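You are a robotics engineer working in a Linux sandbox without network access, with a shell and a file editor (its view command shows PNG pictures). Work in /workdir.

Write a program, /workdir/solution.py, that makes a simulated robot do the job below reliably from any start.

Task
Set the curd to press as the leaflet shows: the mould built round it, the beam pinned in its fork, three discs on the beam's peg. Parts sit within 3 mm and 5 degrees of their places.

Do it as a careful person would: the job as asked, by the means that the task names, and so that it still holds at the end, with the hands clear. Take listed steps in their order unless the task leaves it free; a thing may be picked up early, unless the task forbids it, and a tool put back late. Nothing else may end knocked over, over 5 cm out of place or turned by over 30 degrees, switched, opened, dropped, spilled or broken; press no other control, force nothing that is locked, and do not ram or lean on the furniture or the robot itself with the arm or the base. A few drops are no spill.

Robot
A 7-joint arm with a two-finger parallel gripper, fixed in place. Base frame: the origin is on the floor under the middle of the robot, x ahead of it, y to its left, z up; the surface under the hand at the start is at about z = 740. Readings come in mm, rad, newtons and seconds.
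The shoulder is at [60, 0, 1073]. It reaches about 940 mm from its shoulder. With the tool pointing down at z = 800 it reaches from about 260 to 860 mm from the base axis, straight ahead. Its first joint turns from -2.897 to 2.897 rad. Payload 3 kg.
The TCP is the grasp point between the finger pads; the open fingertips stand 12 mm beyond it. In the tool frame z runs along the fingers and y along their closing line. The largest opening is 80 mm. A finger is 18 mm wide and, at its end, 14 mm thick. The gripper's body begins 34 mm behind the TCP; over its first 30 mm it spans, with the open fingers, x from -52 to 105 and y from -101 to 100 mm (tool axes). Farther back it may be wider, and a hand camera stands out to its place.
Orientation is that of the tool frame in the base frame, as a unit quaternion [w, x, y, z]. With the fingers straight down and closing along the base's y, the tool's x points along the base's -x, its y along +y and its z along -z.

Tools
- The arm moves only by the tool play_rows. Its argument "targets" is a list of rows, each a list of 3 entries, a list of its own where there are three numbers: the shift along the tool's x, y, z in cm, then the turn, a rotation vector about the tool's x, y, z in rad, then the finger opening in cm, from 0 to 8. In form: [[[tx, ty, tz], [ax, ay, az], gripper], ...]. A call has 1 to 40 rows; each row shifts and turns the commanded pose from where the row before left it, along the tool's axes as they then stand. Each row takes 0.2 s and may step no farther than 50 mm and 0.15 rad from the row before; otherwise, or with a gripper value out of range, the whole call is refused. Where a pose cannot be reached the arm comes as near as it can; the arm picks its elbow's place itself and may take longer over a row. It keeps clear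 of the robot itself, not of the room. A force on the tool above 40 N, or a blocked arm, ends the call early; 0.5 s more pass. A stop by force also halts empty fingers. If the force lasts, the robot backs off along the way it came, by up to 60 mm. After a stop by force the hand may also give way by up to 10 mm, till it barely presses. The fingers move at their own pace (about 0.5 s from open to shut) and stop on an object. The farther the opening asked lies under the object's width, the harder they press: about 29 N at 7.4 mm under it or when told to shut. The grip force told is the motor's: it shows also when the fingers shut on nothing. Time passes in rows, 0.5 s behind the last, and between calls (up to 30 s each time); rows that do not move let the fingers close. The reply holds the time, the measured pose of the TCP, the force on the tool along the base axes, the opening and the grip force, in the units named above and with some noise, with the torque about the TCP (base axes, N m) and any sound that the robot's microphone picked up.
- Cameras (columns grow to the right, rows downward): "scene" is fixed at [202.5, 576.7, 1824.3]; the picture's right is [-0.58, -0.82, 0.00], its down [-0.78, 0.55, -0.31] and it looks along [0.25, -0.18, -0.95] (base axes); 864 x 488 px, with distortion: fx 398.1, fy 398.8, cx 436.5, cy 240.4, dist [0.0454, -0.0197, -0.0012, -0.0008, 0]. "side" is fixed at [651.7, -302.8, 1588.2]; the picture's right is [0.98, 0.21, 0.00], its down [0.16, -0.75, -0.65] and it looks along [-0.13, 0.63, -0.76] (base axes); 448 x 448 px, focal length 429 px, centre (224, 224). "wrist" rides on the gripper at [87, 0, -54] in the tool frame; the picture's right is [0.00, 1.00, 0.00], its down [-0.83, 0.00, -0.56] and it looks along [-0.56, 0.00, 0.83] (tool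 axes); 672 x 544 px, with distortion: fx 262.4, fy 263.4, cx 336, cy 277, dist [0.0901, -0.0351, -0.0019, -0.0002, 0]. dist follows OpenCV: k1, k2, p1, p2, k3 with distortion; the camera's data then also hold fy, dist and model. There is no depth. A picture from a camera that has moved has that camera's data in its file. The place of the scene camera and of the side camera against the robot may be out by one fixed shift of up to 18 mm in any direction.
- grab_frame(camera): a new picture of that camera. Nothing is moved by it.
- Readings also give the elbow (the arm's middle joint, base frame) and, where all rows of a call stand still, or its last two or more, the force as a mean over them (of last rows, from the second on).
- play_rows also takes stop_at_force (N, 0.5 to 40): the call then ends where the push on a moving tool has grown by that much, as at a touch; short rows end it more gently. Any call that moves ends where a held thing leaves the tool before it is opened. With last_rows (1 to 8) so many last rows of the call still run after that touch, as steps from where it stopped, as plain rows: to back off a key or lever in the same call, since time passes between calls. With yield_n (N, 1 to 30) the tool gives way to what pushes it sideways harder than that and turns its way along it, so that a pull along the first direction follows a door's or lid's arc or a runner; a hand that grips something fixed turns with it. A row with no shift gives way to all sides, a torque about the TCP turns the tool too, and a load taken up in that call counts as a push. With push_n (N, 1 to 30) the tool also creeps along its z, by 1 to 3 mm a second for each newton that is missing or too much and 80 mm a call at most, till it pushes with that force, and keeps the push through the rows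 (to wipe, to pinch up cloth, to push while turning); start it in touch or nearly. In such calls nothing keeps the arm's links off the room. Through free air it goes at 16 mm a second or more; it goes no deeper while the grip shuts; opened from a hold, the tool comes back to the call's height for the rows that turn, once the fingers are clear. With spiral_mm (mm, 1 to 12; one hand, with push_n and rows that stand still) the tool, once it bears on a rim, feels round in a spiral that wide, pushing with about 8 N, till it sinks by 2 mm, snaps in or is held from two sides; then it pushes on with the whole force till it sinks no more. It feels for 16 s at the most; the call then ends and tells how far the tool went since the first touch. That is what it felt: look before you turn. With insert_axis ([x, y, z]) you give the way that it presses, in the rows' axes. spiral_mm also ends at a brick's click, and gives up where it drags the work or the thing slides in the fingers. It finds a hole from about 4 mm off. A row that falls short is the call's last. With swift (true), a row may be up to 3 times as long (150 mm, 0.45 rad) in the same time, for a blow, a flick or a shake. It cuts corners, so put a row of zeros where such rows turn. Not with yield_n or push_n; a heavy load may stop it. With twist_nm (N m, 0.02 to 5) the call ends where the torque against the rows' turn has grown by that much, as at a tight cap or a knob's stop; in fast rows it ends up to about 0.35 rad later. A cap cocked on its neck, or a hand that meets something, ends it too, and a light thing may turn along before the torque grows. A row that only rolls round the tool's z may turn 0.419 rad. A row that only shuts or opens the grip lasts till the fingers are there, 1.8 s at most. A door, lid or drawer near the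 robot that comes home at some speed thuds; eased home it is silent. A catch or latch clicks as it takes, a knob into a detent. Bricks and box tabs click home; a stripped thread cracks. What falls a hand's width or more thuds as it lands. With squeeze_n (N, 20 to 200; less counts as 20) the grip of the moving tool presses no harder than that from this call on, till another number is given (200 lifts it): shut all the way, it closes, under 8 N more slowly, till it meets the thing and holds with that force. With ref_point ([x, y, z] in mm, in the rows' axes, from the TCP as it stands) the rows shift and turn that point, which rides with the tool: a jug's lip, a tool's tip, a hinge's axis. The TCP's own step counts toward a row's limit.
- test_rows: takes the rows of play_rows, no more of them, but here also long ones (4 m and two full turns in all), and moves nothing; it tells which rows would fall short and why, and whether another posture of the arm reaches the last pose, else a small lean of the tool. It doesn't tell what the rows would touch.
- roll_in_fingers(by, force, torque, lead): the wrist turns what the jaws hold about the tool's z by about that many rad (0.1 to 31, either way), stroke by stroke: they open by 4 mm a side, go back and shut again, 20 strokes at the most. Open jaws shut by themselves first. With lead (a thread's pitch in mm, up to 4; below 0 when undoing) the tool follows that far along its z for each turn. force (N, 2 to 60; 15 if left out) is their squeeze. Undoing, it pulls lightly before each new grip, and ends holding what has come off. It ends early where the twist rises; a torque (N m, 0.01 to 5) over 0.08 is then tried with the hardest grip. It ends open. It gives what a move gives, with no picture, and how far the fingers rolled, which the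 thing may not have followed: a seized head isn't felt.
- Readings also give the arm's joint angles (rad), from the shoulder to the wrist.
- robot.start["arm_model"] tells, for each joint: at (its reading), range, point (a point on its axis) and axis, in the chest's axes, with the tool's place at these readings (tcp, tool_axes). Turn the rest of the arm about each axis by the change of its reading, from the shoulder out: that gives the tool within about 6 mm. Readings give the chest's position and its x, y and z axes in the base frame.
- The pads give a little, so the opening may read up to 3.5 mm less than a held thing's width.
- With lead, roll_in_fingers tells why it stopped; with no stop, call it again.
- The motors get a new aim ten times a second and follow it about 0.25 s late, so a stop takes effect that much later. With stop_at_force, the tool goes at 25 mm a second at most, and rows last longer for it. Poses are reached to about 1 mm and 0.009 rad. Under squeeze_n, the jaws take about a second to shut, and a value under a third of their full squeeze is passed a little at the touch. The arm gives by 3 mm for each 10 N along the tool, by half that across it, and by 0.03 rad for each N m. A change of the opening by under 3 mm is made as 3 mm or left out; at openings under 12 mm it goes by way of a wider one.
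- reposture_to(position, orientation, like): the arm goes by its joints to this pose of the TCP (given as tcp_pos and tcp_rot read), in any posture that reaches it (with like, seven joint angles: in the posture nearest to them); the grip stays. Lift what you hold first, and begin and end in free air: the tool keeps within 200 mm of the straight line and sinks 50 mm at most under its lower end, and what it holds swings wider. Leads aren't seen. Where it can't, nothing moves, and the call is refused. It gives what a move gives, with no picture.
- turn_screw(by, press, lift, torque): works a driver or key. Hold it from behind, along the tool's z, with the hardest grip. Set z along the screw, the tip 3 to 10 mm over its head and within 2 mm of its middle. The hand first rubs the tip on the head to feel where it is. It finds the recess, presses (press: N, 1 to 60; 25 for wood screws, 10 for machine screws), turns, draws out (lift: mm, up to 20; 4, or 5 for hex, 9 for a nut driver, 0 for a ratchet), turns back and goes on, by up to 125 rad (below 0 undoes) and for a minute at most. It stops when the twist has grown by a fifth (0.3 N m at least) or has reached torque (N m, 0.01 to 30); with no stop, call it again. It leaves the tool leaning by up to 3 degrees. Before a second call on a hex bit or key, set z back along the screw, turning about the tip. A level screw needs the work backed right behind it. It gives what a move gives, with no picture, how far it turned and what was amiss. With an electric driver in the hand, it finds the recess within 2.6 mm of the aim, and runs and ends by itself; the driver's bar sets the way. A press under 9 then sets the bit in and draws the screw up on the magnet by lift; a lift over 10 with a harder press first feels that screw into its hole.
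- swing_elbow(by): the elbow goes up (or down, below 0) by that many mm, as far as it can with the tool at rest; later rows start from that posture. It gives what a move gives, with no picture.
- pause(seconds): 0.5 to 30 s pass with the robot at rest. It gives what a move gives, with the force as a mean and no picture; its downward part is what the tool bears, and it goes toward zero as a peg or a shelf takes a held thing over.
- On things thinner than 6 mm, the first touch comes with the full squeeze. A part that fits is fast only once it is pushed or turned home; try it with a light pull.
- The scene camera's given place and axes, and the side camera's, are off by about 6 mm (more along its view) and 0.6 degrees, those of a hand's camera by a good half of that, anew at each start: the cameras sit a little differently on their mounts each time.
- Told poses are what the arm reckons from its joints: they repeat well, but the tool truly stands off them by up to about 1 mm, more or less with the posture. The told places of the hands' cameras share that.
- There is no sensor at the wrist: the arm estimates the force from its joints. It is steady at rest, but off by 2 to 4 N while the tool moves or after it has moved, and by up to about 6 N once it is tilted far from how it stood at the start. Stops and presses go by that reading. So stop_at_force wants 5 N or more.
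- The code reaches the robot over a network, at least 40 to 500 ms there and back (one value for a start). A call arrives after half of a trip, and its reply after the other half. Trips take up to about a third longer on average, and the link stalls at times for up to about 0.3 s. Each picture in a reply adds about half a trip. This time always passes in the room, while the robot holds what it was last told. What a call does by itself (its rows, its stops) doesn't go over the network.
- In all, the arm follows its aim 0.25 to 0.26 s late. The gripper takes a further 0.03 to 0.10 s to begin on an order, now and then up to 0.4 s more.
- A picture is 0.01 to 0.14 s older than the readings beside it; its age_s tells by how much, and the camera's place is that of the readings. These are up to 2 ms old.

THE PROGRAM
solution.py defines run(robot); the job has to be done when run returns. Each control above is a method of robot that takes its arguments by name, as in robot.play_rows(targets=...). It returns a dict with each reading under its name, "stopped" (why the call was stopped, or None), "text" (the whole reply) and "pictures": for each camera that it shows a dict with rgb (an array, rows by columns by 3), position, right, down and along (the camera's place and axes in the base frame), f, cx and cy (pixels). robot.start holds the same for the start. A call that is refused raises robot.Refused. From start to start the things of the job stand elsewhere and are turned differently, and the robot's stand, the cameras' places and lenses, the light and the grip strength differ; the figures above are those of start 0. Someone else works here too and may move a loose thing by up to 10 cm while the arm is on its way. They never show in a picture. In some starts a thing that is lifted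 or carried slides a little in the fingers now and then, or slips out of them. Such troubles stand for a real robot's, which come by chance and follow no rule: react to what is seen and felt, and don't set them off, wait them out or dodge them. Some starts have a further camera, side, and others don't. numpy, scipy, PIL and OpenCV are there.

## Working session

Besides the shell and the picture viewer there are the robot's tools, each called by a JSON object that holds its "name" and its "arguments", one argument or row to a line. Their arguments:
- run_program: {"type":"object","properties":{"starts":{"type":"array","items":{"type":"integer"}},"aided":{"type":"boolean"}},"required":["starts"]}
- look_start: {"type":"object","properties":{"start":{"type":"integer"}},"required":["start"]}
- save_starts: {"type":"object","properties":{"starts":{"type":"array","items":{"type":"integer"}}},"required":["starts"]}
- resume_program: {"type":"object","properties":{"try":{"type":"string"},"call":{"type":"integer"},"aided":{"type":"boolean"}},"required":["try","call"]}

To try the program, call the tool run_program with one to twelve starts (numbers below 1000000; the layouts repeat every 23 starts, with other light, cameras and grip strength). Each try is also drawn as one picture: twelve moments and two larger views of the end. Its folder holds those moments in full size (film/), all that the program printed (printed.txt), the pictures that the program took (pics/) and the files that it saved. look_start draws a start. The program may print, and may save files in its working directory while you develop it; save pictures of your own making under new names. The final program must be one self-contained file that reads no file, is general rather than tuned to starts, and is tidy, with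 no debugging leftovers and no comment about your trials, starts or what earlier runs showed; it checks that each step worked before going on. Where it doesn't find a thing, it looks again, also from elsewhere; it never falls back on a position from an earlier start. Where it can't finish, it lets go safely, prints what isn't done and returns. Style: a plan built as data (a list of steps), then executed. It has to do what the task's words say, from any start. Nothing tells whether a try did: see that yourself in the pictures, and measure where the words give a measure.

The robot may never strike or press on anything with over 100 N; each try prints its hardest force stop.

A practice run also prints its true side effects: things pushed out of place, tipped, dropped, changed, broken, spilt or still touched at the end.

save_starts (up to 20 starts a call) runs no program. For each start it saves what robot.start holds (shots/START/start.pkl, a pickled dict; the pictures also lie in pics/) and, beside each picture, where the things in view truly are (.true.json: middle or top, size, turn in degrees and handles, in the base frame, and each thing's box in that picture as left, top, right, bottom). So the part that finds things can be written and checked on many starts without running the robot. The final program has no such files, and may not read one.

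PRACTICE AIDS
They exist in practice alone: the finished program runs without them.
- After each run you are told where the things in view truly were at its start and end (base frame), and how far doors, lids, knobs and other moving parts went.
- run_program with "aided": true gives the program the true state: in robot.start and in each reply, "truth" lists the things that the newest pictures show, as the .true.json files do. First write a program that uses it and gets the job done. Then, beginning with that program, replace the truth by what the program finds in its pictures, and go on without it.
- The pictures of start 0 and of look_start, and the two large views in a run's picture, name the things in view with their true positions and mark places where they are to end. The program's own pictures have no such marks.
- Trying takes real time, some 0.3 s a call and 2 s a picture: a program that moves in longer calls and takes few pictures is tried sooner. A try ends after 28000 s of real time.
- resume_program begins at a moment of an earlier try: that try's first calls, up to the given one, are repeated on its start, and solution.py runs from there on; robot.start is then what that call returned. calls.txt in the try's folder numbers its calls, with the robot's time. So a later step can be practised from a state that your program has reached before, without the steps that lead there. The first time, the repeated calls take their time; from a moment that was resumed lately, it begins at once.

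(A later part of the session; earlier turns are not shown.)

```bash
cd /workdir; cat src/e_arm.py
```

```text
# ---------------------------------------------------------------- the arm

DOWN = frame(rot=np.diag([-1.0, 1, -1]))
MAX_ROWS = 40


class Trouble(Exception):
    """Something did not go as planned; the text says what."""


class Linkage:
    """The arm's geometry: which poses it reaches with ease, and where its links are then."""

    def __init__(self, start):
        model = start["arm_model"]
        chest = frame(start["chest position"], np.array(start["chest axes"], float).T)
        self.rest, self.range = np.array(model["at"]), np.array(model["range"])
        self.points, self.axes = apply(chest, model["point"]), unit(model["axis"]) @ chest[:3, :3].T
        self.tool = chest @ frame(model["tcp"], Rotation.from_matrix(np.array(model["tool_axes"]).T).as_matrix())
        self.shoulder = self.points[1]

    def polar(self, point):
        """Radius and bearing of a point about the first joint."""
        x, y = (point - self.shoulder)[:2]
        return np.hypot(x, y), np.arctan2(y, x)

    def split(self, tool):
        """Radius, bearing, height, heading and lean of a tool pose. The heading is the one the wrist can take."""
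        radius, bearing = self.polar(tool[:3, 3])
        middle = bearing - self.range[6].mean()
        heading = middle + wrap(yaw_of(tool @ DOWN) - middle)
        return np.r_[radius, bearing, tool[2, 3], heading, rotvec(flat(0, 0, 0, -heading) @ tool @ DOWN)]

    def join(self, values):
        radius, bearing, z, heading = values[:4]
        x, y = self.shoulder[:2] + radius * np.array([np.cos(bearing), np.sin(bearing)])
        return flat(x, y, z, heading) @ frame(rot=values[4:]) @ DOWN

    def drawn_in(self, tool, radius, z):
        """An upright pose on the tool's bearing, with a heading near the tool's that is easy on the wrist."""
        _, bearing, _, heading = self.split(tool)[:4]
        twist = np.clip(bearing - heading, *(self.range[6] + (0.6, -0.6)))
        return self.join(np.r_[radius, bearing, z, bearing - twist, 0, 0, 0])

    def forward(self, angles):
        """A point on each joint's axis, the axes, and the tool's pose."""
        T, points, axes = np.eye(4), [], []
        for point, axis, turn in zip(self.points, self.axes, angles - self.rest):
            points.append(apply(T, point))
            axes.append(T[:3, :3] @ axis)
            R = cv2.Rodrigues(axis * turn)[0]
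            T = T @ frame(point - R @ point, R)
        return np.array(points), np.array(axes), T @ self.tool

    def may_reach(self, tool):
        """A quick test that rules out poses which are plainly too far."""
        wrist = apply(tool, (0, 0, -207)) - self.shoulder
        ahead = abs(wrist @ tool[:3, 2])
        return np.hypot(ahead, np.sqrt(wrist @ wrist - ahead ** 2) - 88) < 718

    def posture(self, tool):
        """Joint angles with the elbow up that reach the pose, or None."""
        _, bearing, _, heading = self.split(tool)[:4]
        angles = np.array([bearing, 0.4, 0, 1.7, 0, 1.1, bearing - heading])
        moving = np.arange(7) != 2
        for _ in range(14):
            points, axes, now = self.forward(angles)
            miss = np.r_[(tool - now)[:3, 3] / 300, cv2.Rodrigues(tool[:3, :3] @ now[:3, :3].T)[0].ravel()]
            if np.abs(miss).max() < 0.003:
                return angles
            J = np.c_[np.cross(axes, now[:3, 3] - points) / 300, axes].T * moving
            step = J.T @ np.linalg.solve(J @ J.T + 1e-3 * np.eye(6), miss)
            angles = np.clip(angles + step / max(1, np.abs(step).max() / 0.7), *self.range.T)
        return None

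    def strain(self, angles):
        """0 for an easy posture, growing to 1 at a joint's limit or with the arm stretched out."""
        room = np.minimum(angles - self.range[:, 0], self.range[:, 1] - angles).min()
        stretch = np.linalg.norm(self.forward(angles)[0][5] - self.shoulder)
        return max(0, 1 - room / 0.4, (stretch - 660) / 55, (270 - stretch) / 85)

    def links(self, angles):
        """Centres and radii of balls that cover the wrist and the forearm."""
        points, axes, tool = self.forward(angles)
        wrist, forearm, side = points[5], axes[4], axes[5]
        balls = [(apply(tool, (0, 0, -z)), 49) for z in (140, 175, 210, 245)]
        balls.append(((wrist + balls[2][0]) / 2, 52))
        balls += [(wrist - back * forearm + out * side, radius) for back, out, radius in (
            (0, 0, 53), (0, 45, 55), (0, 85, 52), (55, 85, 47), (105, 75, 48), (160, 50, 56), (215, 15, 62),
            (270, 0, 62), (330, 0, 66))]
        return np.array([ball[0] for ball in balls]), np.array([ball[1] for ball in balls])

    def swing(self, a, b, pace=35.0):
        """Poses from a to b, in an arc about the first joint, about `pace` mm apart."""
        a, b = self.split(a), self.split(b)
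        d = np.abs(b - a)
        length = np.linalg.norm([d[0], d[1] * max(a[0], b[0]), d[2]])
        count = int(max(length / pace, (d[3] + np.linalg.norm(d[4:])) * 300 / pace)) + 1
        return [self.join(a + (b - a) * (i + 1) / count) for i in range(count)]


def straight(a, b, pace):
    """Poses on the line from a to b, at most `pace` mm apart."""
    step = offset(b, a)
    count = int(max(np.linalg.norm(step[:3]) / pace, np.linalg.norm(step[3:]) / min(0.1, pace / 100))) + 1
    return [nudged(a, step * (i + 1) / count) for i in range(count)]


def distance(a, b):
    return np.linalg.norm((a - b)[:3, 3])


class Arm:
    """Moves the tool. `tool` is its measured pose, `aim` the pose that the arm is holding it toward."""

    def __init__(self, robot):
        self.robot, self.linkage = robot, Linkage(robot.start)
        self.opening, self.held_width = min(robot.start["grip_width"], 80.0), 0.0
        self.read(robot.start)
        self.aim = self.tool

    def read(self, reply):
        w, x, y, z = reply["tcp_rot"]
        self.tool = frame(reply["tcp_pos"], Rotation.from_quat([x, y, z, w]).as_matrix())
        self.width, self.stopped, self.elbow = reply["grip_width"], reply["stopped"], np.array(reply["elbow"])

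    def reckon(self, path, in_touch):
        """The aim after a call. Small misses are mostly friction, so only a part of them is believed."""
        if self.stopped and (not in_touch or "measured" in self.stopped):
            return self.tool
        if self.stopped:
            fine = [T for a, b in zip(path, path[1:]) for T in straight(a, b, 0.1)]
            return min(fine, key=lambda T: distance(T, self.tool))
        miss = offset(self.tool, path[-1])
        shares = 0.3 + 0.3 * np.linalg.norm(miss[:3]), 0.2 + 40 * np.linalg.norm(miss[3:])
        return path[-1] if in_touch else nudged(path[-1], miss * np.minimum(np.repeat(shares, 3), 1))

    def play(self, poses, **options):
        """Go through the poses; tells why the arm stopped early, if it did.
        Rows count in tenths of a mm, so each makes up for what the one before was rounded by."""
        for i in range(0, len(poses), MAX_ROWS):
            path, rows = [self.aim], []
            for pose in poses[i:i + MAX_ROWS]:
                step = inv(path[-1]) @ pose
                shift, turn = step[:3, 3].round(1), rotvec(step).round(4)
                path.append(path[-1] @ frame(shift, turn))
                rows.append([(shift / 10).tolist(), turn.tolist(), self.opening / 10])
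            self.read(self.robot.play_rows(targets=rows, **options))
            self.aim = self.reckon(path, "stop_at_force" in options)
            if self.width < self.held_width - 3.5:
                raise Trouble("it slipped out of the fingers")
            if self.stopped:
                break
        return self.stopped

    def follow(self, poses):
        """Go through free air."""
        if self.play(poses + poses[-1:]):
            raise Trouble(f"the arm stopped on its way ({self.stopped})")

    def move(self, target, pace=20.0, within=1.0):
        """Go straight to a pose through free air, and close in on it."""
        for _ in range(4):
            self.follow(straight(self.aim, target, pace))
            if distance(self.tool, target) < within and np.linalg.norm(offset(self.tool, target)[3:]) < 0.011 * within:
                return
        if distance(self.tool, target) > 2 * within + 2:
            raise Trouble("the arm does not reach its aim")

    def feel(self, target, near, pace=1.0, force=6.0):
        """Go toward a pose until something is in the way; tells whether the tool came within `near` of it."""
        return not self.play(straight(self.aim, target, pace), stop_at_force=force) or distance(self.tool, target) < near

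    def grip(self, opening, **options):
        self.opening, self.held_width = float(np.clip(opening, 0, 80)), 0.0
        self.play([self.aim] * 3, **options)

    def raise_elbow(self):
        """The elbow drifts sideways by itself; bring it back to where the plans expect it."""
        angles = self.linkage.posture(self.tool)
        if angles is not None and np.linalg.norm(self.linkage.forward(angles)[0][3] - self.elbow) > 35:
            self.read(self.robot.swing_elbow(by=200))
            self.aim = self.tool
```

```bash
cd /workdir; cat src/f_plan.py
```

```text
# ---------------------------------------------------------------- grips and routes

LEANS = np.radians([0, 8, -8, 16, -16, 25, -25, 35, -35, 45, -45])
COMPASS = np.linspace(0, 2 * np.pi, 16, endpoint=False)
FINGERTIPS = np.array(list(product((-9.5, 9.5), (-14.5, 14.5), [12.0])))
STEEP = np.radians(np.arange(-63, 64, 7))
SKEWS = np.radians(np.arange(-35, 36, 5))
# The room that the fingers, the gripper's body and the arm's links need at least, and would like to have (mm).
NEED, WISH = np.array([0.8, 3.0, 5.0]), np.array([3.0, 12.0, 35.0])
CARRY_ROOM, CARRY_HEIGHT = 18.0, 85.0
PLAY = 5.0  # The fingers open by this much on each side of a part.


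class Grip:
    """The tool's pose in a part's frame, the width between the pads, and how little we like it."""

    def __init__(self, pose, width, cost):
        self.pose, self.width, self.cost = pose, width, cost


def pinches(width, closing, tips, way=-UP, leans=LEANS):
    """Grips that close along `closing`, with the fingertips coming along `way` as far as one of `tips`.
    A tip is x, y, z and its cost."""
    grips = []
    for *tip, cost in tips:
        for side in (1, -1):
            axes = frame(rot=np.array([np.cross(side * closing, way), side * closing, way]).T)
            for lean in leans:
                tcp = np.array(tip) - way * (12 * np.cos(lean) + 9.5 * abs(np.sin(lean)))
                grips.append(Grip(shifted(axes @ frame(rot=lean * Y), tcp), width,
                                  cost + (2.0 if lean < 0 else 1.5) * lean ** 2))
    return grips


GRIPS = {
    BEAKER: (pinches(51, Y, [(0, 0, 26, 0), (0, 0, 33, 0.7)])
             + pinches(49, Y, [(10, 0, z, 2) for z in (22, 32)], X, STEEP)
             + pinches(46, Y, [(0, 0, 22, 2)], UP, STEEP)),
    DRAIN: (pinches(6, Y, [(x, 52, 13.8, abs(x) / 50) for x in (0, 18, -18, 36, -36, 55, -55)])
            + pinches(6, X, [(x, y, 13.8, 0.8 + abs(y) / 60) for x in (72, -72) for y in (0, 18, -18, 35, -35)])
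            + pinches(6, Y, [(x, -52, 13.8, 0.6 + abs(x) / 60) for x in (26, -26, 55, -55)])
            + pinches(26, X, [(0, -68, 8.5, 1.5)])),
    SHORT: (pinches(8, Y, [(x, 0, z, abs(abs(x) - 18) / 40 + (z - 41) / 20)
                           for x in (18, -18, 8, -8, 32, -32) for z in (41, 47, 54)])
            + pinches(8, Y, [(x, 0, 55, 2) for x in (-18, -5)], X, STEEP)
            + pinches(66.2, UP, [(x, -2.4, 33.1, 2) for x in (-18, -5, 5, 18)], -Y, STEEP)),
    LONG: (pinches(8, Y, [(x, 0, 46.5, abs(x) / 20) for x in (0, 14, -14, 28, -28)])
           + pinches(8, Y, [(x, 0, 50, 2) for x in (-36, -25)], X, STEEP)
           + pinches(59.3, UP, [(x, -2.4, 29.65, 2) for x in (-30, -15, 15, 30)], -Y, STEEP)),
    CURD: (pinches(50, Y, [(x, 0, z, abs(x) / 20 + (z - 16) / 15) for x in (0, 10, -10, 20, -20) for z in (16, 23, 29)])
           + pinches(50, Y, [(x, 0, 22, 2) for x in (-10, -18)], X, STEEP)
           + pinches(43, UP, [(x, 2, 22, 2) for x in (-10, 10)], -Y, STEEP)),
    LID: ([grip for turn in np.radians([0, 22.5, -22.5, 45, -45, 67.5, -67.5, 90])
           for grip in pinches(28, flat(0, 0, 0, turn)[:3, 0], [(0, 0, 15, 0.3 * abs(turn))])]
          + pinches(54, Y, [(x, 0, 6, 3) for x in (-15, 0)], X, STEEP)
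          + pinches(54, Y, [(x, 0, 14, 3) for x in (-10, 10)], UP, STEEP)),
    PEG: (pinches(21.6, Y, [(0, 0, 22, 0), (0, 0, 29, 0.6)])
          + pinches(21.6, Y, [(8.5, 0, z, 2) for z in (26, 33)], X, STEEP)
          + pinches(21.6, Y, [(0, 0, 26, 2)], UP, STEEP)
          + pinches(PEG_H, UP, [(8.5, 0, PEG_H / 2, 4)], X, STEEP[6:-6])),
    BEAM: pinches(16, Y, [(x, 0, z, abs(x + 85) / 90 + (z - 4) / 10) for x in range(-100, 100, 15)
                          for z in (4, 10, 15)]),
    PIN: (pinches(18.8, X, [(0, -12.8, -7.5, 0), (0, -15, -7.5, 0.4)])
          + pinches(18.8, X, [(0, -17, 0, 2)], -Y, STEEP)),
    DISC: pinches(53, Y, [(0, 0, 2, 0), (0, 0, 5, 1), (0, 0, 7.5, 3)]),
}
ROLLING = (CURD, PEG, PIN, BEAKER)  # These roll over under a fingertip, but turn to the pads when gripped askew.
ROLLS = {SHORT: (0, 0.1, -0.1), LONG: (0, 0.1, -0.1), DRAIN: (0, 0.1, -0.1, 0.2, -0.2, 0.3, -0.3)}


def alike(kind, pose):
    """The poses in which a thing looks and works the same."""
    count = 24 if kind.round else kind.symmetry
    return [pose @ flat(0, 0, 0, 2 * np.pi * i / count) for i in range(count)]


def room_for(shape, pose, bodies, enough=30.0):
    """How far a shape is from the table and from the bodies, up to `enough`."""
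    least = min(lowest(shape, pose) - TABLE_Z, enough)
    for body in bodies:
        if least > 0:
            least = gap(shape, pose, *body, least)
    return least


def roofed(shapes, bodies):
    """Whether something hangs over the shapes, so that they cannot be lifted straight up."""
    floor = min(lowest(*shape) for shape in shapes)
    return any(gap(shape, raised(T, height), *roof, 9) < 8 for roof in bodies if lowest(*roof) > floor + 55
               for height in range(20, 260, 25) for shape, T in shapes)


def lies_over(body, shape, pose):
    """Whether a body keeps a shape from coming to a pose, or leaving it, straight up."""
    return (lowest(*body) > lowest(shape, pose) - 4
            and any(gap(shape, raised(pose, height), *body, 0) < -1.5 for height in range(0, 150, 10)))


def stances(heading):
    """(effort, turn from the heading, tool axes, corners of the shut fingertips) of ways to hold the hand down."""
    for turn, lean, roll in product(COMPASS, np.arange(-3, 8) / 8, np.arange(-3, 4) / 9):
        axes = flat(0, 0, 0, heading + turn) @ frame(rot=(roll, -lean, 0)) @ DOWN
        yield 0.5 * lean ** 2 + 2 * roll ** 2 + 0.5 * bool(lean and roll), turn, axes, apply(axes, FINGERTIPS)


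def touches(body, heading):
    """(effort, tool pose, True) of the ways to set the shut fingertips on top of a part."""
    eye, sides = body.middle + 1000 * UP, body.pose[:3, :3] * np.ptp(body.shape.bounds, axis=0)
    level = np.delete(sides, np.abs(body.pose[2, :3]).argmax(), axis=1)
    rays = body.middle + list(product((-0.45, -0.25, 0, 0.25, 0.45), repeat=2)) @ level.T - eye
    lengths = body.shape.hit(apply(inv(body.pose), eye), rays @ body.pose[:3, :3])
    spots = [eye + length * ray for length, ray in zip(lengths, rays) if np.isfinite(length)]
    for (effort, _, axes, tips), spot in product(stances(heading), spots):
        effort += 0.5 + 3 * (body.kind in ROLLING) + np.linalg.norm((spot - eye)[:2]) / 50
        yield effort, shifted(axes, spot - tips[tips[:, 2] < tips[:, 2].min() + 0.1].mean(0) + 3.5 * UP), True


def pushes(body, heading):
    """(effort, tool pose, False) of the ways to set the shut fingertips down behind a part, to push it."""
    way, P = flat(0, 0, 0, heading)[:3, 0], apply(body.pose, body.shape.points) - body.middle
    behind = body.middle + way * (P @ way).min() + UP * (P[:, 2].min() + 3)
    for (effort, turn, axes, tips), lead in product(stances(heading), (3, 14)):
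        spread = tips - tips.mean(0)
        front = tips.mean(0) + way * ((spread @ way).max() + lead) + UP * spread[:, 2].min()
        yield effort + abs(np.sin(2 * turn)) + lead / 30, shifted(axes, behind - front), False


class Move:
    """A way to take a part from the pose `source` to the pose `goal`: it is gripped at `pick`, from `opening`."""

    def __init__(self, cost=np.inf, grip=None, source=None, pick=None, opening=0.0, goal=None):
        self.cost, self.grip, self.source, self.pick, self.opening, self.goal = cost, grip, source, pick, opening, goal


class Planner:
    """Finds poses and ways that the arm can take without touching anything."""

    def __init__(self, linkage):
        self.linkage = linkage

    def link_room(self, angles, bodies):
        centres, radii = self.linkage.links(angles)
        heights = np.array([body.shape.centre @ body.pose[2, :3] + body.pose[2, 3] + body.shape.radius for body in bodies])
        tall = [body for body, top in zip(bodies, heights) if top + WISH[2] > (centres[:, 2] - radii).min()]
        distances = [centres[:, 2] - TABLE_Z] + [shape.depth(apply(inv(T), centres), solid=True) for shape, T in tall]
        return (np.min(distances, 0) - radii).min()

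    def cost(self, tool, opening, bodies):
        """How awkward it is to come down to a pose from above; inf if it cannot be done."""
        if tool[2, 2] > -0.3 or abs(tool[2, 1]) > 0.35 or not self.linkage.may_reach(tool):
            return np.inf
        rooms = WISH.copy()
        for i, (shape, T) in zip((1, 0, 0), hand_bodies(tool, opening)):
            rooms[i] = room_for(shape, T, bodies, rooms[i])
            if rooms[i] < NEED[i]:
                return np.inf
        if roofed(hand_bodies(tool, 80), bodies):
            return np.inf
        angles, above = self.linkage.posture(tool), self.linkage.posture(raised(tool, 110))
        if angles is None or above is None:
            return np.inf
        rooms[2], strain = self.link_room(angles, bodies), max(self.linkage.strain(angles), self.linkage.strain(above))
        if rooms[2] < NEED[2] or strain > 0.94:
            return np.inf
        _, bearing, _, heading = self.linkage.split(tool)[:4]
        tight = np.clip((WISH - rooms) / (WISH - NEED), 0, 1)
        return 2 * strain ** 2 + 2 * (tight ** 2).sum() + 0.04 * (heading - bearing) ** 2

    def pick(self, kind, grip, source, bodies, limit):
        """The best way to close a grip on a part. With the hand rolled, the closing pads tip the part up."""
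        best, bottom = Move(limit), lowest(kind.shape, source)
        around = bodies + [Body(kind, source)]
        for roll in ROLLS.get(kind, (0,)):
            extra = grip.cost + (roll != 0) + (roll / 0.2) ** 2
            for T in alike(kind, source) if extra < best.cost else ():
                tool = T @ grip.pose
                side = tool[:3, 1] * np.sign(roll)
                pivot = frame(np.r_[tool[:2, 3] + side[:2] * grip.width / 2, bottom])
                tip = pivot @ frame(rot=np.cross(UP, side) * abs(roll)) @ inv(pivot)
                opening = min(80, grip.width + 2 * (PLAY + (tool[2, 3] + 10 - bottom) * abs(roll)))
                if lowest(kind.shape, tip @ T) > bottom - 1.5:
                    cost = extra + self.cost(tip @ tool, opening, around)
                    if cost < best.cost:
                        best = Move(cost, grip, T, tip @ tool, opening)
        return best

    def transfer(self, kind, source, goals, bodies, run_up=np.zeros(3), limit=np.inf, grips=None):
        """The best move of a part to one of the goals, which it comes to from `run_up` beside."""
        best, grips = Move(limit), sorted(grips or GRIPS[kind], key=lambda grip: grip.cost)
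        for grip in () if roofed([(kind.shape, source)], bodies) else grips:
            move = self.pick(kind, grip, source, bodies, best.cost - 0.05)
            if move.grip:
                cost, goal = self.put(kind, grip, goals, bodies, run_up)
                if move.cost + cost < best.cost:
                    best = Move(move.cost + cost, grip, move.source, move.pick, move.opening, goal)
        return best

    def put(self, kind, grip, goals, bodies, run_up=np.zeros(3)):
        """(cost, pose) of the goal at which a part held in the grip is left most easily."""
        return min(((max(self.cost(shifted(T @ grip.pose, share * run_up), min(grip.width + 2 * PLAY, 80),
                                   bodies + [Body(kind, goal)]) for share in range(1 + run_up.any())), T)
                    for goal in goals for T in alike(kind, goal)), key=lambda pair: pair[0], default=(np.inf, None))

    def usable(self, ways, bodies):
        """The best of the (effort, tool pose, on top) that the shut fingers can be brought to."""
        rated = ((effort + 0.3 * self.cost(tool, 0, bodies), tool, on_top)
                 for effort, tool, on_top in sorted(ways, key=lambda way: way[0]))
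        return list(islice((way for way in rated if np.isfinite(way[0])), 60))

    def clasp(self, body, goals, bodies):
        """The best move of a part that is held askew, between the pads' corners."""
        grips = (Grip(nudged(grip.pose, np.r_[0, 0, 0, skew * body.pose[2, :3]]), grip.width + 20,
                      grip.cost + 6 * abs(skew)) for grip in GRIPS[body.kind] for skew in SKEWS)
        return self.transfer(body.kind, body.pose, goals, bodies, grips=grips)

    def slide(self, body, bodies, allowed):
        """(tool pose, on top, shift) with which the fingertips slide a part to an allowed place to be gripped."""
        drags, best = self.usable(touches(body, yaw_of(bodies[0].pose)), bodies + [body]), (np.inf, None, None, None)
        for heading in yaw_of(bodies[0].pose) + COMPASS:
            going = None
            for length in range(10, 170, 10):
                shift = length * flat(0, 0, 0, heading)[:3, 0]
                pose = shifted(body.pose, shift)
                if min(gap(body.shape, raised(pose, 2), *other, 1) for other in bodies) < 0 or not allowed(pose):
                    break
                if length % 30:
                    continue
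                going = self.usable(pushes(body, heading), bodies + [body]) + drags if going is None else going
                going = [way for way in going if np.isfinite(self.cost(shifted(way[1], shift), 0, bodies))]
                if not going:
                    break
                effort, *way = min(((effort + 3 * on_top * max(unit(shift) @ tool[:3, 2], 0), tool, on_top)
                                    for effort, tool, on_top in going), key=lambda way: way[0])
                for grip in () if roofed([(body.shape, pose)], bodies) else GRIPS[body.kind]:
                    move = self.pick(body.kind, grip, pose, bodies, best[0] - effort - length / 100 - 0.05)
                    if move.grip:
                        best = (move.cost + effort + length / 100, *way, shift)
        return best[1:]

    def free(self, tool, opening, bodies, load=None):
        """Whether the tool, with the (shape, pose in the tool's frame) it carries, can pass through this pose."""
        shapes = ([(load[0], tool @ load[1])] if load else []) + hand_bodies(tool, opening)
        if any(lowest(*shape) < TABLE_Z + CARRY_HEIGHT or room_for(*shape, bodies, CARRY_ROOM) < CARRY_ROOM
               for shape in shapes):
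            return False
        angles = self.linkage.posture(tool)
        return angles is not None and self.linkage.strain(angles) < 1 and self.link_room(angles, bodies) > CARRY_ROOM

    def clear_above(self, tool, *setting):
        """The lowest free pose straight above the tool."""
        poses = (raised(tool, height) for height in range(0, 300, 15))
        return next((T for T in poses if self.free(T, *setting)), raised(tool, 90))

    def highest(self, tool, z, *setting):
        """The highest free pose straight above the tool, up to the height z."""
        poses = (raised(tool, height) for height in np.arange(z - tool[2, 3], 0, -10))
        return next((T for T in poses if self.free(T, *setting)), tool)

    def route(self, start, end, *setting):
        """Poses that lead up, across at the lowest height that is free, and down to the end.
        Where that is out of reach, the arm draws in and holds the tool upright on its way."""
        first, last = self.clear_above(start, *setting), self.clear_above(end, *setting)
        for radius in (None, 560, 440):
            for z in np.arange(max(first[2, 3], last[2, 3]), TABLE_Z + 500, 20.0):
                drawn_in = [self.linkage.drawn_in(T, radius, z) for T in (start, end) if radius]
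                stops = [self.highest(first, z, *setting), *drawn_in, self.highest(last, z, *setting)]
                across = [T for a, b in zip(stops, stops[1:]) for T in self.linkage.swing(a, b)]
                if all(self.free(T, *setting) for T in across[:-1:3] + across[1:-1:3] + across[2:-1:3]):
                    up, down = straight(start, stops[0], 25), straight(stops[-1], end, 25)
                    return up + up[-1:] + across + across[-1:] + down
        raise Trouble("there is no free way for the arm")
```

```bash
cd /workdir; cat src/g_room.py
```

```text
# ---------------------------------------------------------------- what is where

KIT = ((BEAM, 1), (DRAIN, 1), (RACK, 1), (REST, 1), (LID, 1), (CURD, 1), (BEAKER, 1), (DISC, 3), (PEG, 1))
FOUND = {CURD: 0.6, BEAKER: 0.3, DISC: 0.55, BEAM: 0.52}
ROUND_ABOUT = (2.9, 2.0, 1.0, 0, -0.7, -1.4)
ANCHOR, SWING = (1.0, 1.0, 0.7, 0.003, 0.003, 0.003), (0.4, 0.3, 0.3, 0.003, 0.01, 0.01)


def found(kind, score):
    return score > FOUND.get(kind, 0.42)


def camera_over(point, heading, tilt, away):
    """The tool pose from which the camera looks at a point, tilted from straight down toward `heading`."""
    camera = flat(*point, heading) @ frame(rot=-tilt * Y) @ DOWN @ flat(0, 0, -away, np.pi / 2)
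    return camera @ inv(CAMERA)


def without(bodies, *some):
    return [body for body in bodies if body not in some]


def built_from(kind, bodies):
    """The built thing of a kind, and all that was built after it."""
    built = [body for body in bodies if body.built]
    return built[[body.kind for body in built].index(kind):]


class Room:
    """The things on the table as the hand camera has shown them, and the arm's way among them."""

    def __init__(self, robot):
        self.robot, self.arm = robot, Arm(robot)
        self.planner = Planner(self.arm.linkage)
        self.bodies, self.lost, self.mount, self.table, self.rim = [], [], np.eye(4), None, None
        self.held, self.in_hand, self.skew, self.biases = None, np.eye(4), np.eye(4), []

    def others(self, *bodies):
        return without(self.bodies, *bodies)

    def setting(self):
        """What the planner has to mind on a way: the opening, the things around and the load."""
        return self.arm.opening, self.others(self.held), self.held and (self.held.shape, self.in_hand)

    def travel(self, target):
        self.arm.follow(self.planner.route(self.arm.aim, target, *self.setting()))
        self.arm.raise_elbow()
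        if distance(self.arm.tool, target) > 3:
            self.arm.move(target, within=3.0)

    def look(self):
        picture = self.robot.grab_frame(camera="wrist")["pictures"]["wrist"]
        self.biases.append((told_pose(picture) @ inv(CAMERA) - self.arm.tool)[:3, 3])
        view = View(picture, self.arm.width, self.mount, self.table, np.median(self.biases, axis=0))
        self.skew = np.eye(4)
        if self.held:
            self.held.pose = view.tool @ self.in_hand
        return view

    def lever(self):
        """The beam and its discs, as far as they are built: they swing together in the play of the hinge."""
        return [body for body in self.bodies if body.built and body.kind in (BEAM, DISC)]

    def follow_lever(self, views):
        """Note how the beam has sunk under its load, or swung aside."""
        lever, hinge = self.lever(), self.bodies[0].pose @ frame(HINGE)
        if lever:
            swung = refine(Group(lever, hinge), hinge, views, self.others(*lever), SWING, axes=hinge)
            for body in lever:
                body.pose = swung @ inv(hinge) @ body.pose

    def anchor(self, view, base):
        """Correct a view by all that stands fast, and then by the base kind and what is built on that."""
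        for kind in dict.fromkeys((PRESS, base)):
            parts = without(built_from(kind, self.bodies), *self.lever() * (kind is not BEAM))
            pose = parts[0].pose
            skew = pose @ inv(refine(Group(parts, pose), pose, [view], self.others(*parts), ANCHOR, (4, 3, 2, 2)))
            view.correct(skew)
            self.skew = skew @ self.skew
        if self.held:
            self.held.pose = view.tool @ self.in_hand
        return view

    def look_at(self, point, turns, away, tilts=(0.45, 0.2, 0.7, 0.0, -0.25, 0.9)):
        """Pictures of a point from as many sides as there are turns (rad), where the arm can get there."""
        bearing, views = self.arm.linkage.polar(point)[1], []
        for turn in turns:
            poses = (camera_over(point, bearing + turn, tilt, away + more) for more in (0, 40, 80, 140) for tilt in tilts)
            pose = next((T for T in poses if self.planner.free(T, self.arm.opening, self.bodies)
                         and not roofed(hand_bodies(T, 80), self.bodies)), None)
            if pose is not None:
                self.travel(pose)
                views.append(self.look())
        return views

    def table_bearings(self):
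        """The first and last bearing under which the fixed camera shows table within reach."""
        view = View(self.robot.start["pictures"]["scene"])
        view.table = table_colour([view])
        bearings = np.radians(np.arange(-150, 151, 2))
        pixels = view.project(np.array([[self.arm.linkage.join(np.r_[r, bearing, TABLE_Z, 0, 0, 0, 0])[:3, 3]
                                         for r in range(250, 860, 20)] for bearing in bearings]))
        shown = bearings[((view.sample(pixels, view.colour("table")) > 0.5) & view.inside(pixels)).sum(1) > 2]
        return (shown[0], shown[-1]) if len(shown) > 20 else (bearings[30], bearings[-30])

    def sweep(self, stops):
        """Pictures of the whole table from high above it: out along it, and back with the camera turned."""
        first, last = self.table_bearings()
        bearings = np.linspace(first + 0.2, last - 0.2, stops)
        if self.arm.linkage.polar(self.arm.tool[:3, 3])[1] > bearings.mean():
            bearings = bearings[::-1]
        views = []
        for radius, turn, tilt, order in ((645, 0, 0.3, 1), (620, np.pi / 2, 0, -1)):
            for bearing in bearings[::order]:
                point = self.arm.linkage.join(np.r_[radius, bearing, TABLE_Z, 0, 0, 0, 0])[:3, 3]
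                self.travel(camera_over(point, bearing + turn, tilt, 400 / np.cos(tilt)))
                views.append(self.look())
        return views

    def search(self, views, centre=None, reach=0):
        eyes = np.array([view.eye[:2] for view in views])
        low, high = (eyes.min(0) - 450, eyes.max(0) + 450) if centre is None else (centre - reach, centre + reach)
        return Search(views, (*low[:2], *high[:2]), self.bodies)

    def survey(self):
        """Find the press, learn from it how the camera sits on the hand, and find the rest."""
        self.arm.grip(80)
        self.bodies, self.lost, views = [], [], []
        for stops in (5, 8):
            views += self.sweep(stops)
            self.table = table_colour(views)
            for view in views:
                view.table = self.table
            for _, pose in self.search(views).candidates(PRESS, number=2):
                pose, self.mount = calibrate(PRESS.shape, pose, views, [], np.eye(4))
                if evidence(PRESS, pose, views, []) > 0.6:
                    self.bodies.append(Body(PRESS, pose, built=True))
                    return self.take_stock(views)
        raise Trouble("the press is not to be seen")

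    def take_stock(self, views):
        press = self.bodies[0]
        self.bodies += [Body(LEAFLET, pose) for score, pose in self.search(views).leaflet()[:1] if score > 0.55]
        views += self.look_at(apply(press.pose, (-40, -20, PLINTH_Z)), (2.9, 1.5, 0, -1.3), 270)
        press.pose, self.mount = calibrate(PRESS.shape, press.pose, views, self.others(press), self.mount)
        search = self.search(views)
        for kind, count in KIT:
            missing = count - self.gather(search, kind, count, CONTENTS.get(kind, ()))
            self.lost += [(kind, None, CONTENTS.get(kind, ()))] * missing
        self.rim = search.table_rim()
        press.pose, self.mount = calibrate(PRESS.shape, press.pose, views, self.others(press), self.mount)
        self.find_lost()
        return True

    def gather(self, search, kind, count, contents):
        """Add up to `count` upright things of a kind, with what they hold, to the known ones; tells how many."""
        fits, taken = search.candidates(kind, (UPRIGHT,), TABLE_Z, count + 2, contents), 0
        if not contents:
            fits = sorted((search.polish(kind, pose) for score, pose in fits if score > 0.25), key=lambda fit: -fit[0])
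        for score, pose in fits:
            apart = all(distance(pose, body.pose) > 15 for body in self.bodies if body.kind is kind)
            if taken < count and apart and found(kind, score):
                taken += 1
                holder = Body(kind, pose)
                for body in [holder] + [Body(member, pose @ T, holder=holder) for member, T in contents]:
                    self.bodies.append(body)
                    search.add(body)
        return taken

    def lose(self, body):
        """Note that a thing, with what it holds, is no longer where it was."""
        inside = [other for other in self.bodies if other.holder is body]
        self.bodies = self.others(body, *inside)
        self.lost.append((body.kind, body.middle, [(other.kind, inv(body.pose) @ other.pose) for other in inside]))

    def find_lost(self):
        self.lost = [entry for entry in self.lost if not self.find(*entry)]

    def find(self, kind, near, contents):
        """Look for a thing round the place where it was, and then all over the table; tells whether it is found."""
        best = (0.0, None)
        for close in (False,) if near is None else (True, False):
            if close:
                views = self.look_at(np.r_[near[:2], TABLE_Z + 20], ROUND_ABOUT, 300, (0.5, 0.3, 0.7, 0.1, -0.25))
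                search = self.search(views, near, 150 + kind.shape.radius)
            else:
                search = self.search(self.sweep(7))
            if kind in CONTENTS:
                if self.gather(search, kind, 1, contents):
                    return True
                continue
            best = max(best, search.fallen(kind, near if close else None), key=lambda fit: fit[0])
            if best[0] > 0.68:
                break
        if found(kind, best[0]):
            self.bodies.append(Body(kind, best[1]))
        return found(kind, best[0])

    def on_table(self, point, margin):
        return cv2.pointPolygonTest(self.rim, (float(point[0]), float(point[1])), True) > margin

    def free_spots(self, radius, bodies, near):
        """The three handiest places on the table where a thing of that radius leaves room for the hand."""
        low, high = self.rim.min(0), self.rim.max(0)
        spots = np.array([(x, y, TABLE_Z) for x in np.arange(low[0], high[0], 15) for y in np.arange(low[1], high[1], 15)
                          if self.on_table((x, y), radius + 10)])
        spare = np.min([shape.depth(apply(inv(T), spots + height * UP), solid=True) - radius - 0.4 * height
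                        for shape, T in bodies for height in (5, 50, 190)], 0)
        reach = np.array([self.arm.linkage.polar(spot)[0] for spot in spots])
        worth = np.minimum(spare, 50) - 0.25 * np.maximum(np.abs(reach - 550) - 70, 0)
        worth -= 0.02 * np.linalg.norm(spots - near, axis=1)
        worth[spare < 8] = -np.inf
        chosen = []
        while len(chosen) < 3 and np.isfinite(worth).any():
            chosen.append(spots[worth.argmax()])
            worth[np.linalg.norm(spots - chosen[-1], axis=1) < 70] = -np.inf
        return chosen
```

```bash
cd /workdir; sed -n 1,270p src/h_job.py
```

```text
# ---------------------------------------------------------------- the plan


class Leg:
    """A stretch of a part's way in, which ends `height` mm before the part's place. Along x and y, the side by
    the fingers is dipped by `dip` (rad) and the part is shifted toward that side by `shift`. Where a rim is in
    the way, spots `grid` mm apart are tried. A `snug` leg may end at a touch, which later legs allow for.
    A `truing` leg draws the thing under the part back to where that belongs."""

    def __init__(self, height, grid=(9, 9), dip=(0, 0), shift=(0, 0), snug=False, truing=False, force=6.0):
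        self.height, self.grid, self.snug, self.truing, self.force = height, grid, snug, truing, force
        self.dip, self.shift = np.array(dip), np.array(shift)

    def spots(self):
        """Where to try after a touch: the same spot, as the force reading is rough, and then round it."""
        steps = [np.arange(-int(3.3 / step), int(3.3 / step) + 1) * step for step in self.grid]
        spots = sorted(np.stack(np.meshgrid(*steps), -1).reshape(-1, 2), key=np.linalg.norm)
        return spots[:5] + spots[:21]


class Step:
    """Bring a part of a kind to the pose `at` in the frame of the built thing of the kind `base`.
    It comes in against the z of `axes` from `rim` mm away, by its legs. `play` marks the shifts and turns
    by which it can sit off its place, and `tolerance` is how far it may (mm)."""

    def __init__(self, text, kind, base, at, rim, legs, axes=UPRIGHT, play=(1, 1, 0, 0, 0, 1), tolerance=2.3):
        self.text, self.kind, self.base, self.at, self.rim, self.legs = text, kind, base, at, rim, legs
        self.axes, self.play, self.tolerance = axes, play, tolerance

    def place(self, bodies):
        return built_from(self.base, bodies)[0].pose @ self.at

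    def drift(self, bodies):
        """How far a place on the beam has swung aside with the beam."""
        base = built_from(self.base, bodies)[0]
        return ((base.pose - base.goal) @ self.at)[:3, 3] * (1, 1, 0) * (self.base is BEAM)


def corner_first(height, dip, level, grid):
    """Legs that dip one corner into an opening, slide it to the opening's corner and level the part there."""
    return [Leg(height, (2, 2), dip, (-2, -2)), Leg(height, dip=dip, shift=(1.2, 1.2), snug=True),
            Leg(level, grid, shift=(1.2, 1.2)), Leg(HOME, grid)]


HOME = -3.5
END_FIRST = [Leg(7, (2.5, 0.5), (0.09, 0), (-1.8, 0)), Leg(7, dip=(0.09, 0), shift=(2.5, 0), snug=True),
             Leg(2.9, (0.6, 9), shift=(2.5, 0)), Leg(HOME, (0.6, 9), shift=(2.1, 0))]
SLOT_BY_SLOT = [Leg(50, (9, 0.55), (0.06, 0), (2, 0)), Leg(37, (9, 0.4), (0.06, 0)), Leg(22, (0.5, 9), (0.06, 0)),
                Leg(18, (0.5, 9)), Leg(HOME, (0.5, 0.5))]
PLAN = [
    Step("beaker into its recess", BEAKER, PRESS, flat(0, RECESS_Y, RECESS_Z), 8, [Leg(HOME, (1.6, 1.6))]),
    Step("drain board onto the plinth", DRAIN, PRESS, flat(0, 0, PLINTH_Z), 16,
         corner_first(10.5, (0.06, 0.08), 2, (1.1, 1.1))),
    *(Step(f"short board into the {side} groove", SHORT, DRAIN, flat(x, 0, GROOVE_Z, np.pi / 2), 21, END_FIRST,
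           play=0) for side, x in (("inner", -GROOVE_X), ("outer", GROOVE_X))),
    Step("curd between the boards", CURD, DRAIN, flat(0, 0, FLOOR_Z), 60, [Leg(HOME, (1.5, 9))]),
    *(Step(f"long board onto the {side} slots", LONG, DRAIN, flat(0, y, FLOOR_Z), 62, SLOT_BY_SLOT, play=0)
      for side, y in (("far", SLOT_Y), ("near", -SLOT_Y))),
    Step("pressing board onto the curd", LID, DRAIN, flat(0, 0, FLOOR_Z + CURD_H), 22,
         corner_first(17.5, (0.075, 0.12), 10, (1.0, 1.0))),
    Step("pressing peg into its socket", PEG, LID, flat(0, 0, LID_H - SPIGOT_H), 13, [Leg(HOME, (1.4, 1.4))],
         play=0),
    Step("beam into the fork", BEAM, PRESS, frame(HINGE - BEAM_HOLE), 31, [Leg(20, (9, 0.7)), Leg(-1)], tolerance=1.7),
    Step("hinge pin through fork and beam", PIN, PRESS, frame(HINGE - FORK_HALF * Y), PIN_SHANK,
         [Leg(22, (1.5, 1.5), force=12), Leg(-5, force=26)], axes=frame(rot=np.pi / 2 * X), play=0),
    *(Step(f"disc {i + 1} onto the beam's peg", DISC, BEAM, flat(BEAM_PEG_X, 0, BEAM_H + i * DISC_H),
           BEAM_PEG_H - i * DISC_H, [Leg(9, (1.5, 1.5)), Leg(HOME, (1.5, 1.5), truing=True)],
           play=(1, 1, 1, 0, 0, 0), tolerance=2.5) for i in range(3)),
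]
PARK = Step("onto the table", None, PRESS, UPRIGHT, 6, [Leg(HOME, snug=True)] * 2)


# ---------------------------------------------------------------- carrying it out

GENTLE = (BEAKER, CURD)
AWKWARD = 4.0
TRIES = 10
PLAIN = 0.95
IN_HAND = (0.4, 0.4, 0.4, 0.004, 0.004, 0.004)
CREPT = (1.5, 0.4, 1.5, 0.004, 0.01, 0.004)
SWUNG = (1.5, 0.4, 1.5, 0.004, 0.03, 0.004)
SPUN = (0.7, 0.7, 1.5, 0.004, 0.004, 0.1)
SLID = (4.0, 0.5, 4.0, 0.004, 0.08, 0.004)
TURNS = np.linspace(-0.72, 0.72, 25)
IN_PLACE = (3.0, 3.0, 2.0, 0.03, 0.03, 0.04)
TIPS = [frame(3 * UP, 0.05 * axis) for axis in (X, -X, Y, -Y)] + [frame(7 * UP)]


def lie_of(body):
    """The index of the lie that a part is nearest to."""
    return int(np.argmax([max(T[2, :3] @ lie[2, :3] for T in alike(body.kind, body.pose)) for lie in LIES[body.kind]]))


def hold_score(kind, pose, view, slack=1.5):
    """How well a view confirms a held part's pose, mostly by the edges that a slide between the pads would shift."""
    share, count = support(kind.shape, pose, [view], [], slack + 1.5 * (kind is CURD), upright=0.6, longest=6)
    return share * count / (count + 8) + 0.3 * colour_share(kind, pose, [view], [])[0]


def slid(pose, tool, sag, turn=0.0, aside=0.0):
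    """The pose of a held part when it has sagged, swung and shifted between the pads."""
    return shifted(tool @ frame(rot=turn * Y) @ inv(tool) @ pose, aside * unit(np.cross(tool[:3, 1], UP)) - sag * UP)


def near_fits(kind, pose, view):
    """Fits of a held part that has crept a little, or spun about its round handle."""
    def fit(start, spread, axes=view.tool, prior=None):
        return refine(kind.shape, start, [view], [], spread, (4, 3, 2, 2), axes, prior)

    fits = [fit(shifted(pose, by * view.pose[:3, 1]), CREPT, prior=pose) for by in (-3.6, -2.4, -1.2, 0, 1.2, 2.4)]
    fits += [fit(slid(pose, view.tool, sag), CREPT) for sag in (2, 4, 6, 8)]
    fits += [fit(slid(pose, view.tool, *way), SWUNG) for way in product((0, 3), (-0.1, -0.05, 0.05, 0.1))]
    if kind is LID:
        fits += [fit(pose @ flat(0, 0, -sag, spin), SPUN, pose) for sag in (0, 3, 6) for spin in TURNS[6:-6]]
    return fits


def far_fits(kind, pose, view):
    """Fits of a held part that has slid a long way."""
    starts = [slid(pose, view.tool, *way) for way in product(range(-3, 28, 3), TURNS, (0, -4, 4))]
    starts = sorted(starts, key=lambda T: -hold_score(kind, T, view, 4))[:12]
    return [refine(kind.shape, T, [view], [], SLID, axes=view.tool) for T in starts]


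def seat_in_hand(kind, pose, view, searches, plain):
    """(score, pose) of a held part, searched for until its score is plain. The less it has moved, the likelier."""
    def worth(fit):
        shift = apply(fit - pose, kind.shape.centre)
        moved = np.hypot(np.linalg.norm(shift[:2]), max(shift[2], -0.4 * shift[2]))
        moved += 40 * np.linalg.norm(offset(fit, pose)[3:])
        return hold_score(kind, fit, view) - min(0.025 * moved, 0.12 + 0.005 * moved)

    best = refine(kind.shape, pose, [view], [], IN_HAND, (3, 2, 2), view.tool)
    for search in searches:
        if hold_score(kind, best, view) < plain:
            best = max([best] + search(kind, pose, view), key=worth)
    return hold_score(kind, best, view), best


def sits(body, pose, tolerance, turn):
    """Whether a pose is within a tolerance (mm) and a turn (rad) of a part's goal."""
    spot = BEAM_HOLE if body.kind is BEAM else body.shape.centre
    miss = (apply(pose, spot) - apply(body.goal, spot)) * (1, 1, 0.7)
    return np.linalg.norm(miss) < tolerance and np.linalg.norm(offset(pose, body.goal)[3:]) < turn


class Job:
    """Carries out steps. `part` is the thing being reached for, `origin` where it was taken from,
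    and `glance` the last view of it in the hand with how plain that was."""

    def __init__(self, robot):
        self.room, self.part, self.origin, self.glance = Room(robot), None, None, None
        self.arm, self.planner = self.room.arm, self.room.planner

    # ---- choosing what to do

    def undone(self, steps):
        return [step for step in steps if all(body.built is not step for body in self.room.bodies)]

    def direct(self, step, bodies):
        """The part and the move that take a step most easily; the move has no grip if none does."""
        goal, options = step.place(bodies), []
        run_up = (goal @ step.axes)[:3, 2] * step.rim * (step.axes is not UPRIGHT)
        for body in bodies:
            if body.kind is step.kind and not body.built:
                limit = min((move.cost for _, move in options), default=np.inf)
                move = self.planner.transfer(body.kind, body.pose, [goal], without(bodies, body), run_up, limit)
                options.append((body, move))
        if not options:
            raise Trouble(f"the {step.kind.name} is not to be seen")
        return min(options, key=lambda option: (option[1].grip is None, option[1].cost))

    def parking(self, body, lie):
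        """Poses on free parts of the table in which a part can wait."""
        bodies = self.room.others(body)
        bodies += [Body(BEAM, bodies[0].pose @ frame(HINGE - BEAM_HOLE))]
        radius = np.linalg.norm(apply(lie, body.shape.points - body.shape.centre)[:, :2] - lie[:2, 3], axis=1).max()
        centred = shifted(lie, -apply(lie, body.shape.centre) * (1, 1, 0))
        turns = np.linspace(0, 2 * np.pi, 1 if body.kind.round and abs(lie[2, 2]) > 0.99 else 12, endpoint=False)
        return [flat(*spot, turn) @ centred for spot in self.room.free_spots(radius, bodies, body.middle) for turn in turns]

    def detour(self, body, limit=np.inf):
        """The best move of a part to a handy place on the table: turned toward upright, or ready for that turn."""
        kind, others, lie = body.kind, self.room.others(body), lie_of(body)
        turned = self.parking(body, LIES[kind][int(lie > 1)])
        move = self.planner.transfer(kind, body.pose, turned, others, limit=limit)
        if move.grip or lie == 0:
            return move
        ready = (T for T in self.parking(body, LIES[kind][lie]) if self.planner.transfer(kind, T, turned, others).grip)
        return self.planner.transfer(kind, body.pose, list(islice(ready, 3)), others, limit=limit)

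    def in_the_way(self):
        """Parts that the growing press would make hard to get at, with how hard."""
        future = {Body(body.kind, body.pose, body.built): body for body in self.room.bodies}
        bodies, hard = list(future), []
        for step in PLAN:
            body, move = self.direct(step, bodies)
            if move.cost > AWKWARD:
                hard.append((future[body], move.cost))
            bodies = without(bodies, body) + [Body(body.kind, step.place(bodies), step)]
        return hard

    # ---- handling

    def measure(self, body, views):
        """Fit a loose part anew, provided that the newest picture still shows it there or cannot show it."""
        others = self.room.others(body)
        if support(body.shape, body.pose, views[-1:], others)[1] < 20:
            return
        score, pose = best_fit(body.kind, beside(body.pose, 4), views[-1:], others)
        if score < 0.45:
            raise Trouble(f"the {body.kind.name} is not where it was")
        same = [view for view in views if evidence(body.kind, pose, [view], others) > 0.7 * score]
        body.pose = refine(body.shape, pose, same, others, reaches=(3, 2, 2), prior=body.pose)

    def reach(self, body, tool, opening):
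        """Look at a part from above and go down to a tool pose at it; tells where that pose has turned out to be."""
        room, arm, views = self.room, self.arm, []
        self.part, hold = body, inv(body.pose) @ tool
        P = apply(body.pose, body.shape.points) - tool[:3, 3]
        over = P[np.linalg.norm(P[:, :2], axis=1) < 55, 2].max(initial=-4) + 24
        room.travel(raised(tool, over + 60))
        arm.grip(opening)
        for height in (over + 60, over):
            arm.move(raised(body.pose @ hold, height), within=2.0)
            views.append(room.look())
            self.measure(body, views)
        target = body.pose @ hold
        arm.move(raised(target, over - 6))
        if not any(arm.feel(target, 3.0, pace=3.0, force=7.0) for _ in range(3)):
            raise Trouble(f"the fingers met something beside the {body.kind.name}")
        return target

    def take(self, body, move):
        """Grip a part and draw it out."""
        room, arm = self.room, self.arm
        body.pose = self.origin = move.source
        target = self.reach(body, move.pick, move.opening)
        arm.grip(0, squeeze_n=20 if body.kind in GENTLE else 200)
        if not move.grip.width - 4 < arm.width < move.grip.width + 3:
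            raise Trouble(f"the fingers did not get the {body.kind.name}")
        room.held, body.holder, body.built, arm.held_width = body, None, None, arm.width
        room.in_hand = frame((inv(arm.tool) @ target)[:3, 3] * (1, 0, 1)) @ inv(move.grip.pose)
        self.part, self.glance = None, (None, 1.0)
        self.draw_out()

    def draw_out(self):
        """Free the held part: the pin comes out of the fork along its axis, all else upward."""
        room, arm = self.room, self.arm
        pose, hinge = arm.tool @ room.in_hand, room.bodies[0].pose @ frame(HINGE)
        if room.held.kind is PIN and distance(pose, hinge) < FORK_HALF + PIN_SHANK + 3:
            arm.move(shifted(arm.aim, -(PIN_SHANK + 8) * hinge[:3, 1]), pace=3, within=3.0)
        arm.move(raised(arm.aim, 20), pace=5, within=3.0)

    def fetch(self, body):
        """Carry a part out of a corner with the fingers askew on it; tells whether there was a way."""
        room, arm = self.room, self.arm
        move = self.planner.clasp(body, self.parking(body, LIES[body.kind][lie_of(body)]), room.others(body))
        if move.grip:
            body.pose = self.origin = move.source
            self.reach(body, move.pick, move.opening)
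            arm.grip(0, squeeze_n=20)
            room.held, room.in_hand, body.holder = body, inv(move.grip.pose), None
            arm.held_width = min(grip.width for grip in GRIPS[body.kind])
            self.draw_out()
            room.travel(raised(move.goal @ move.grip.pose, 20))
            arm.feel(raised(arm.aim, -25), 0, pace=2.0)
            self.let_go()
            self.find_again(body)
        return bool(move.grip)
```

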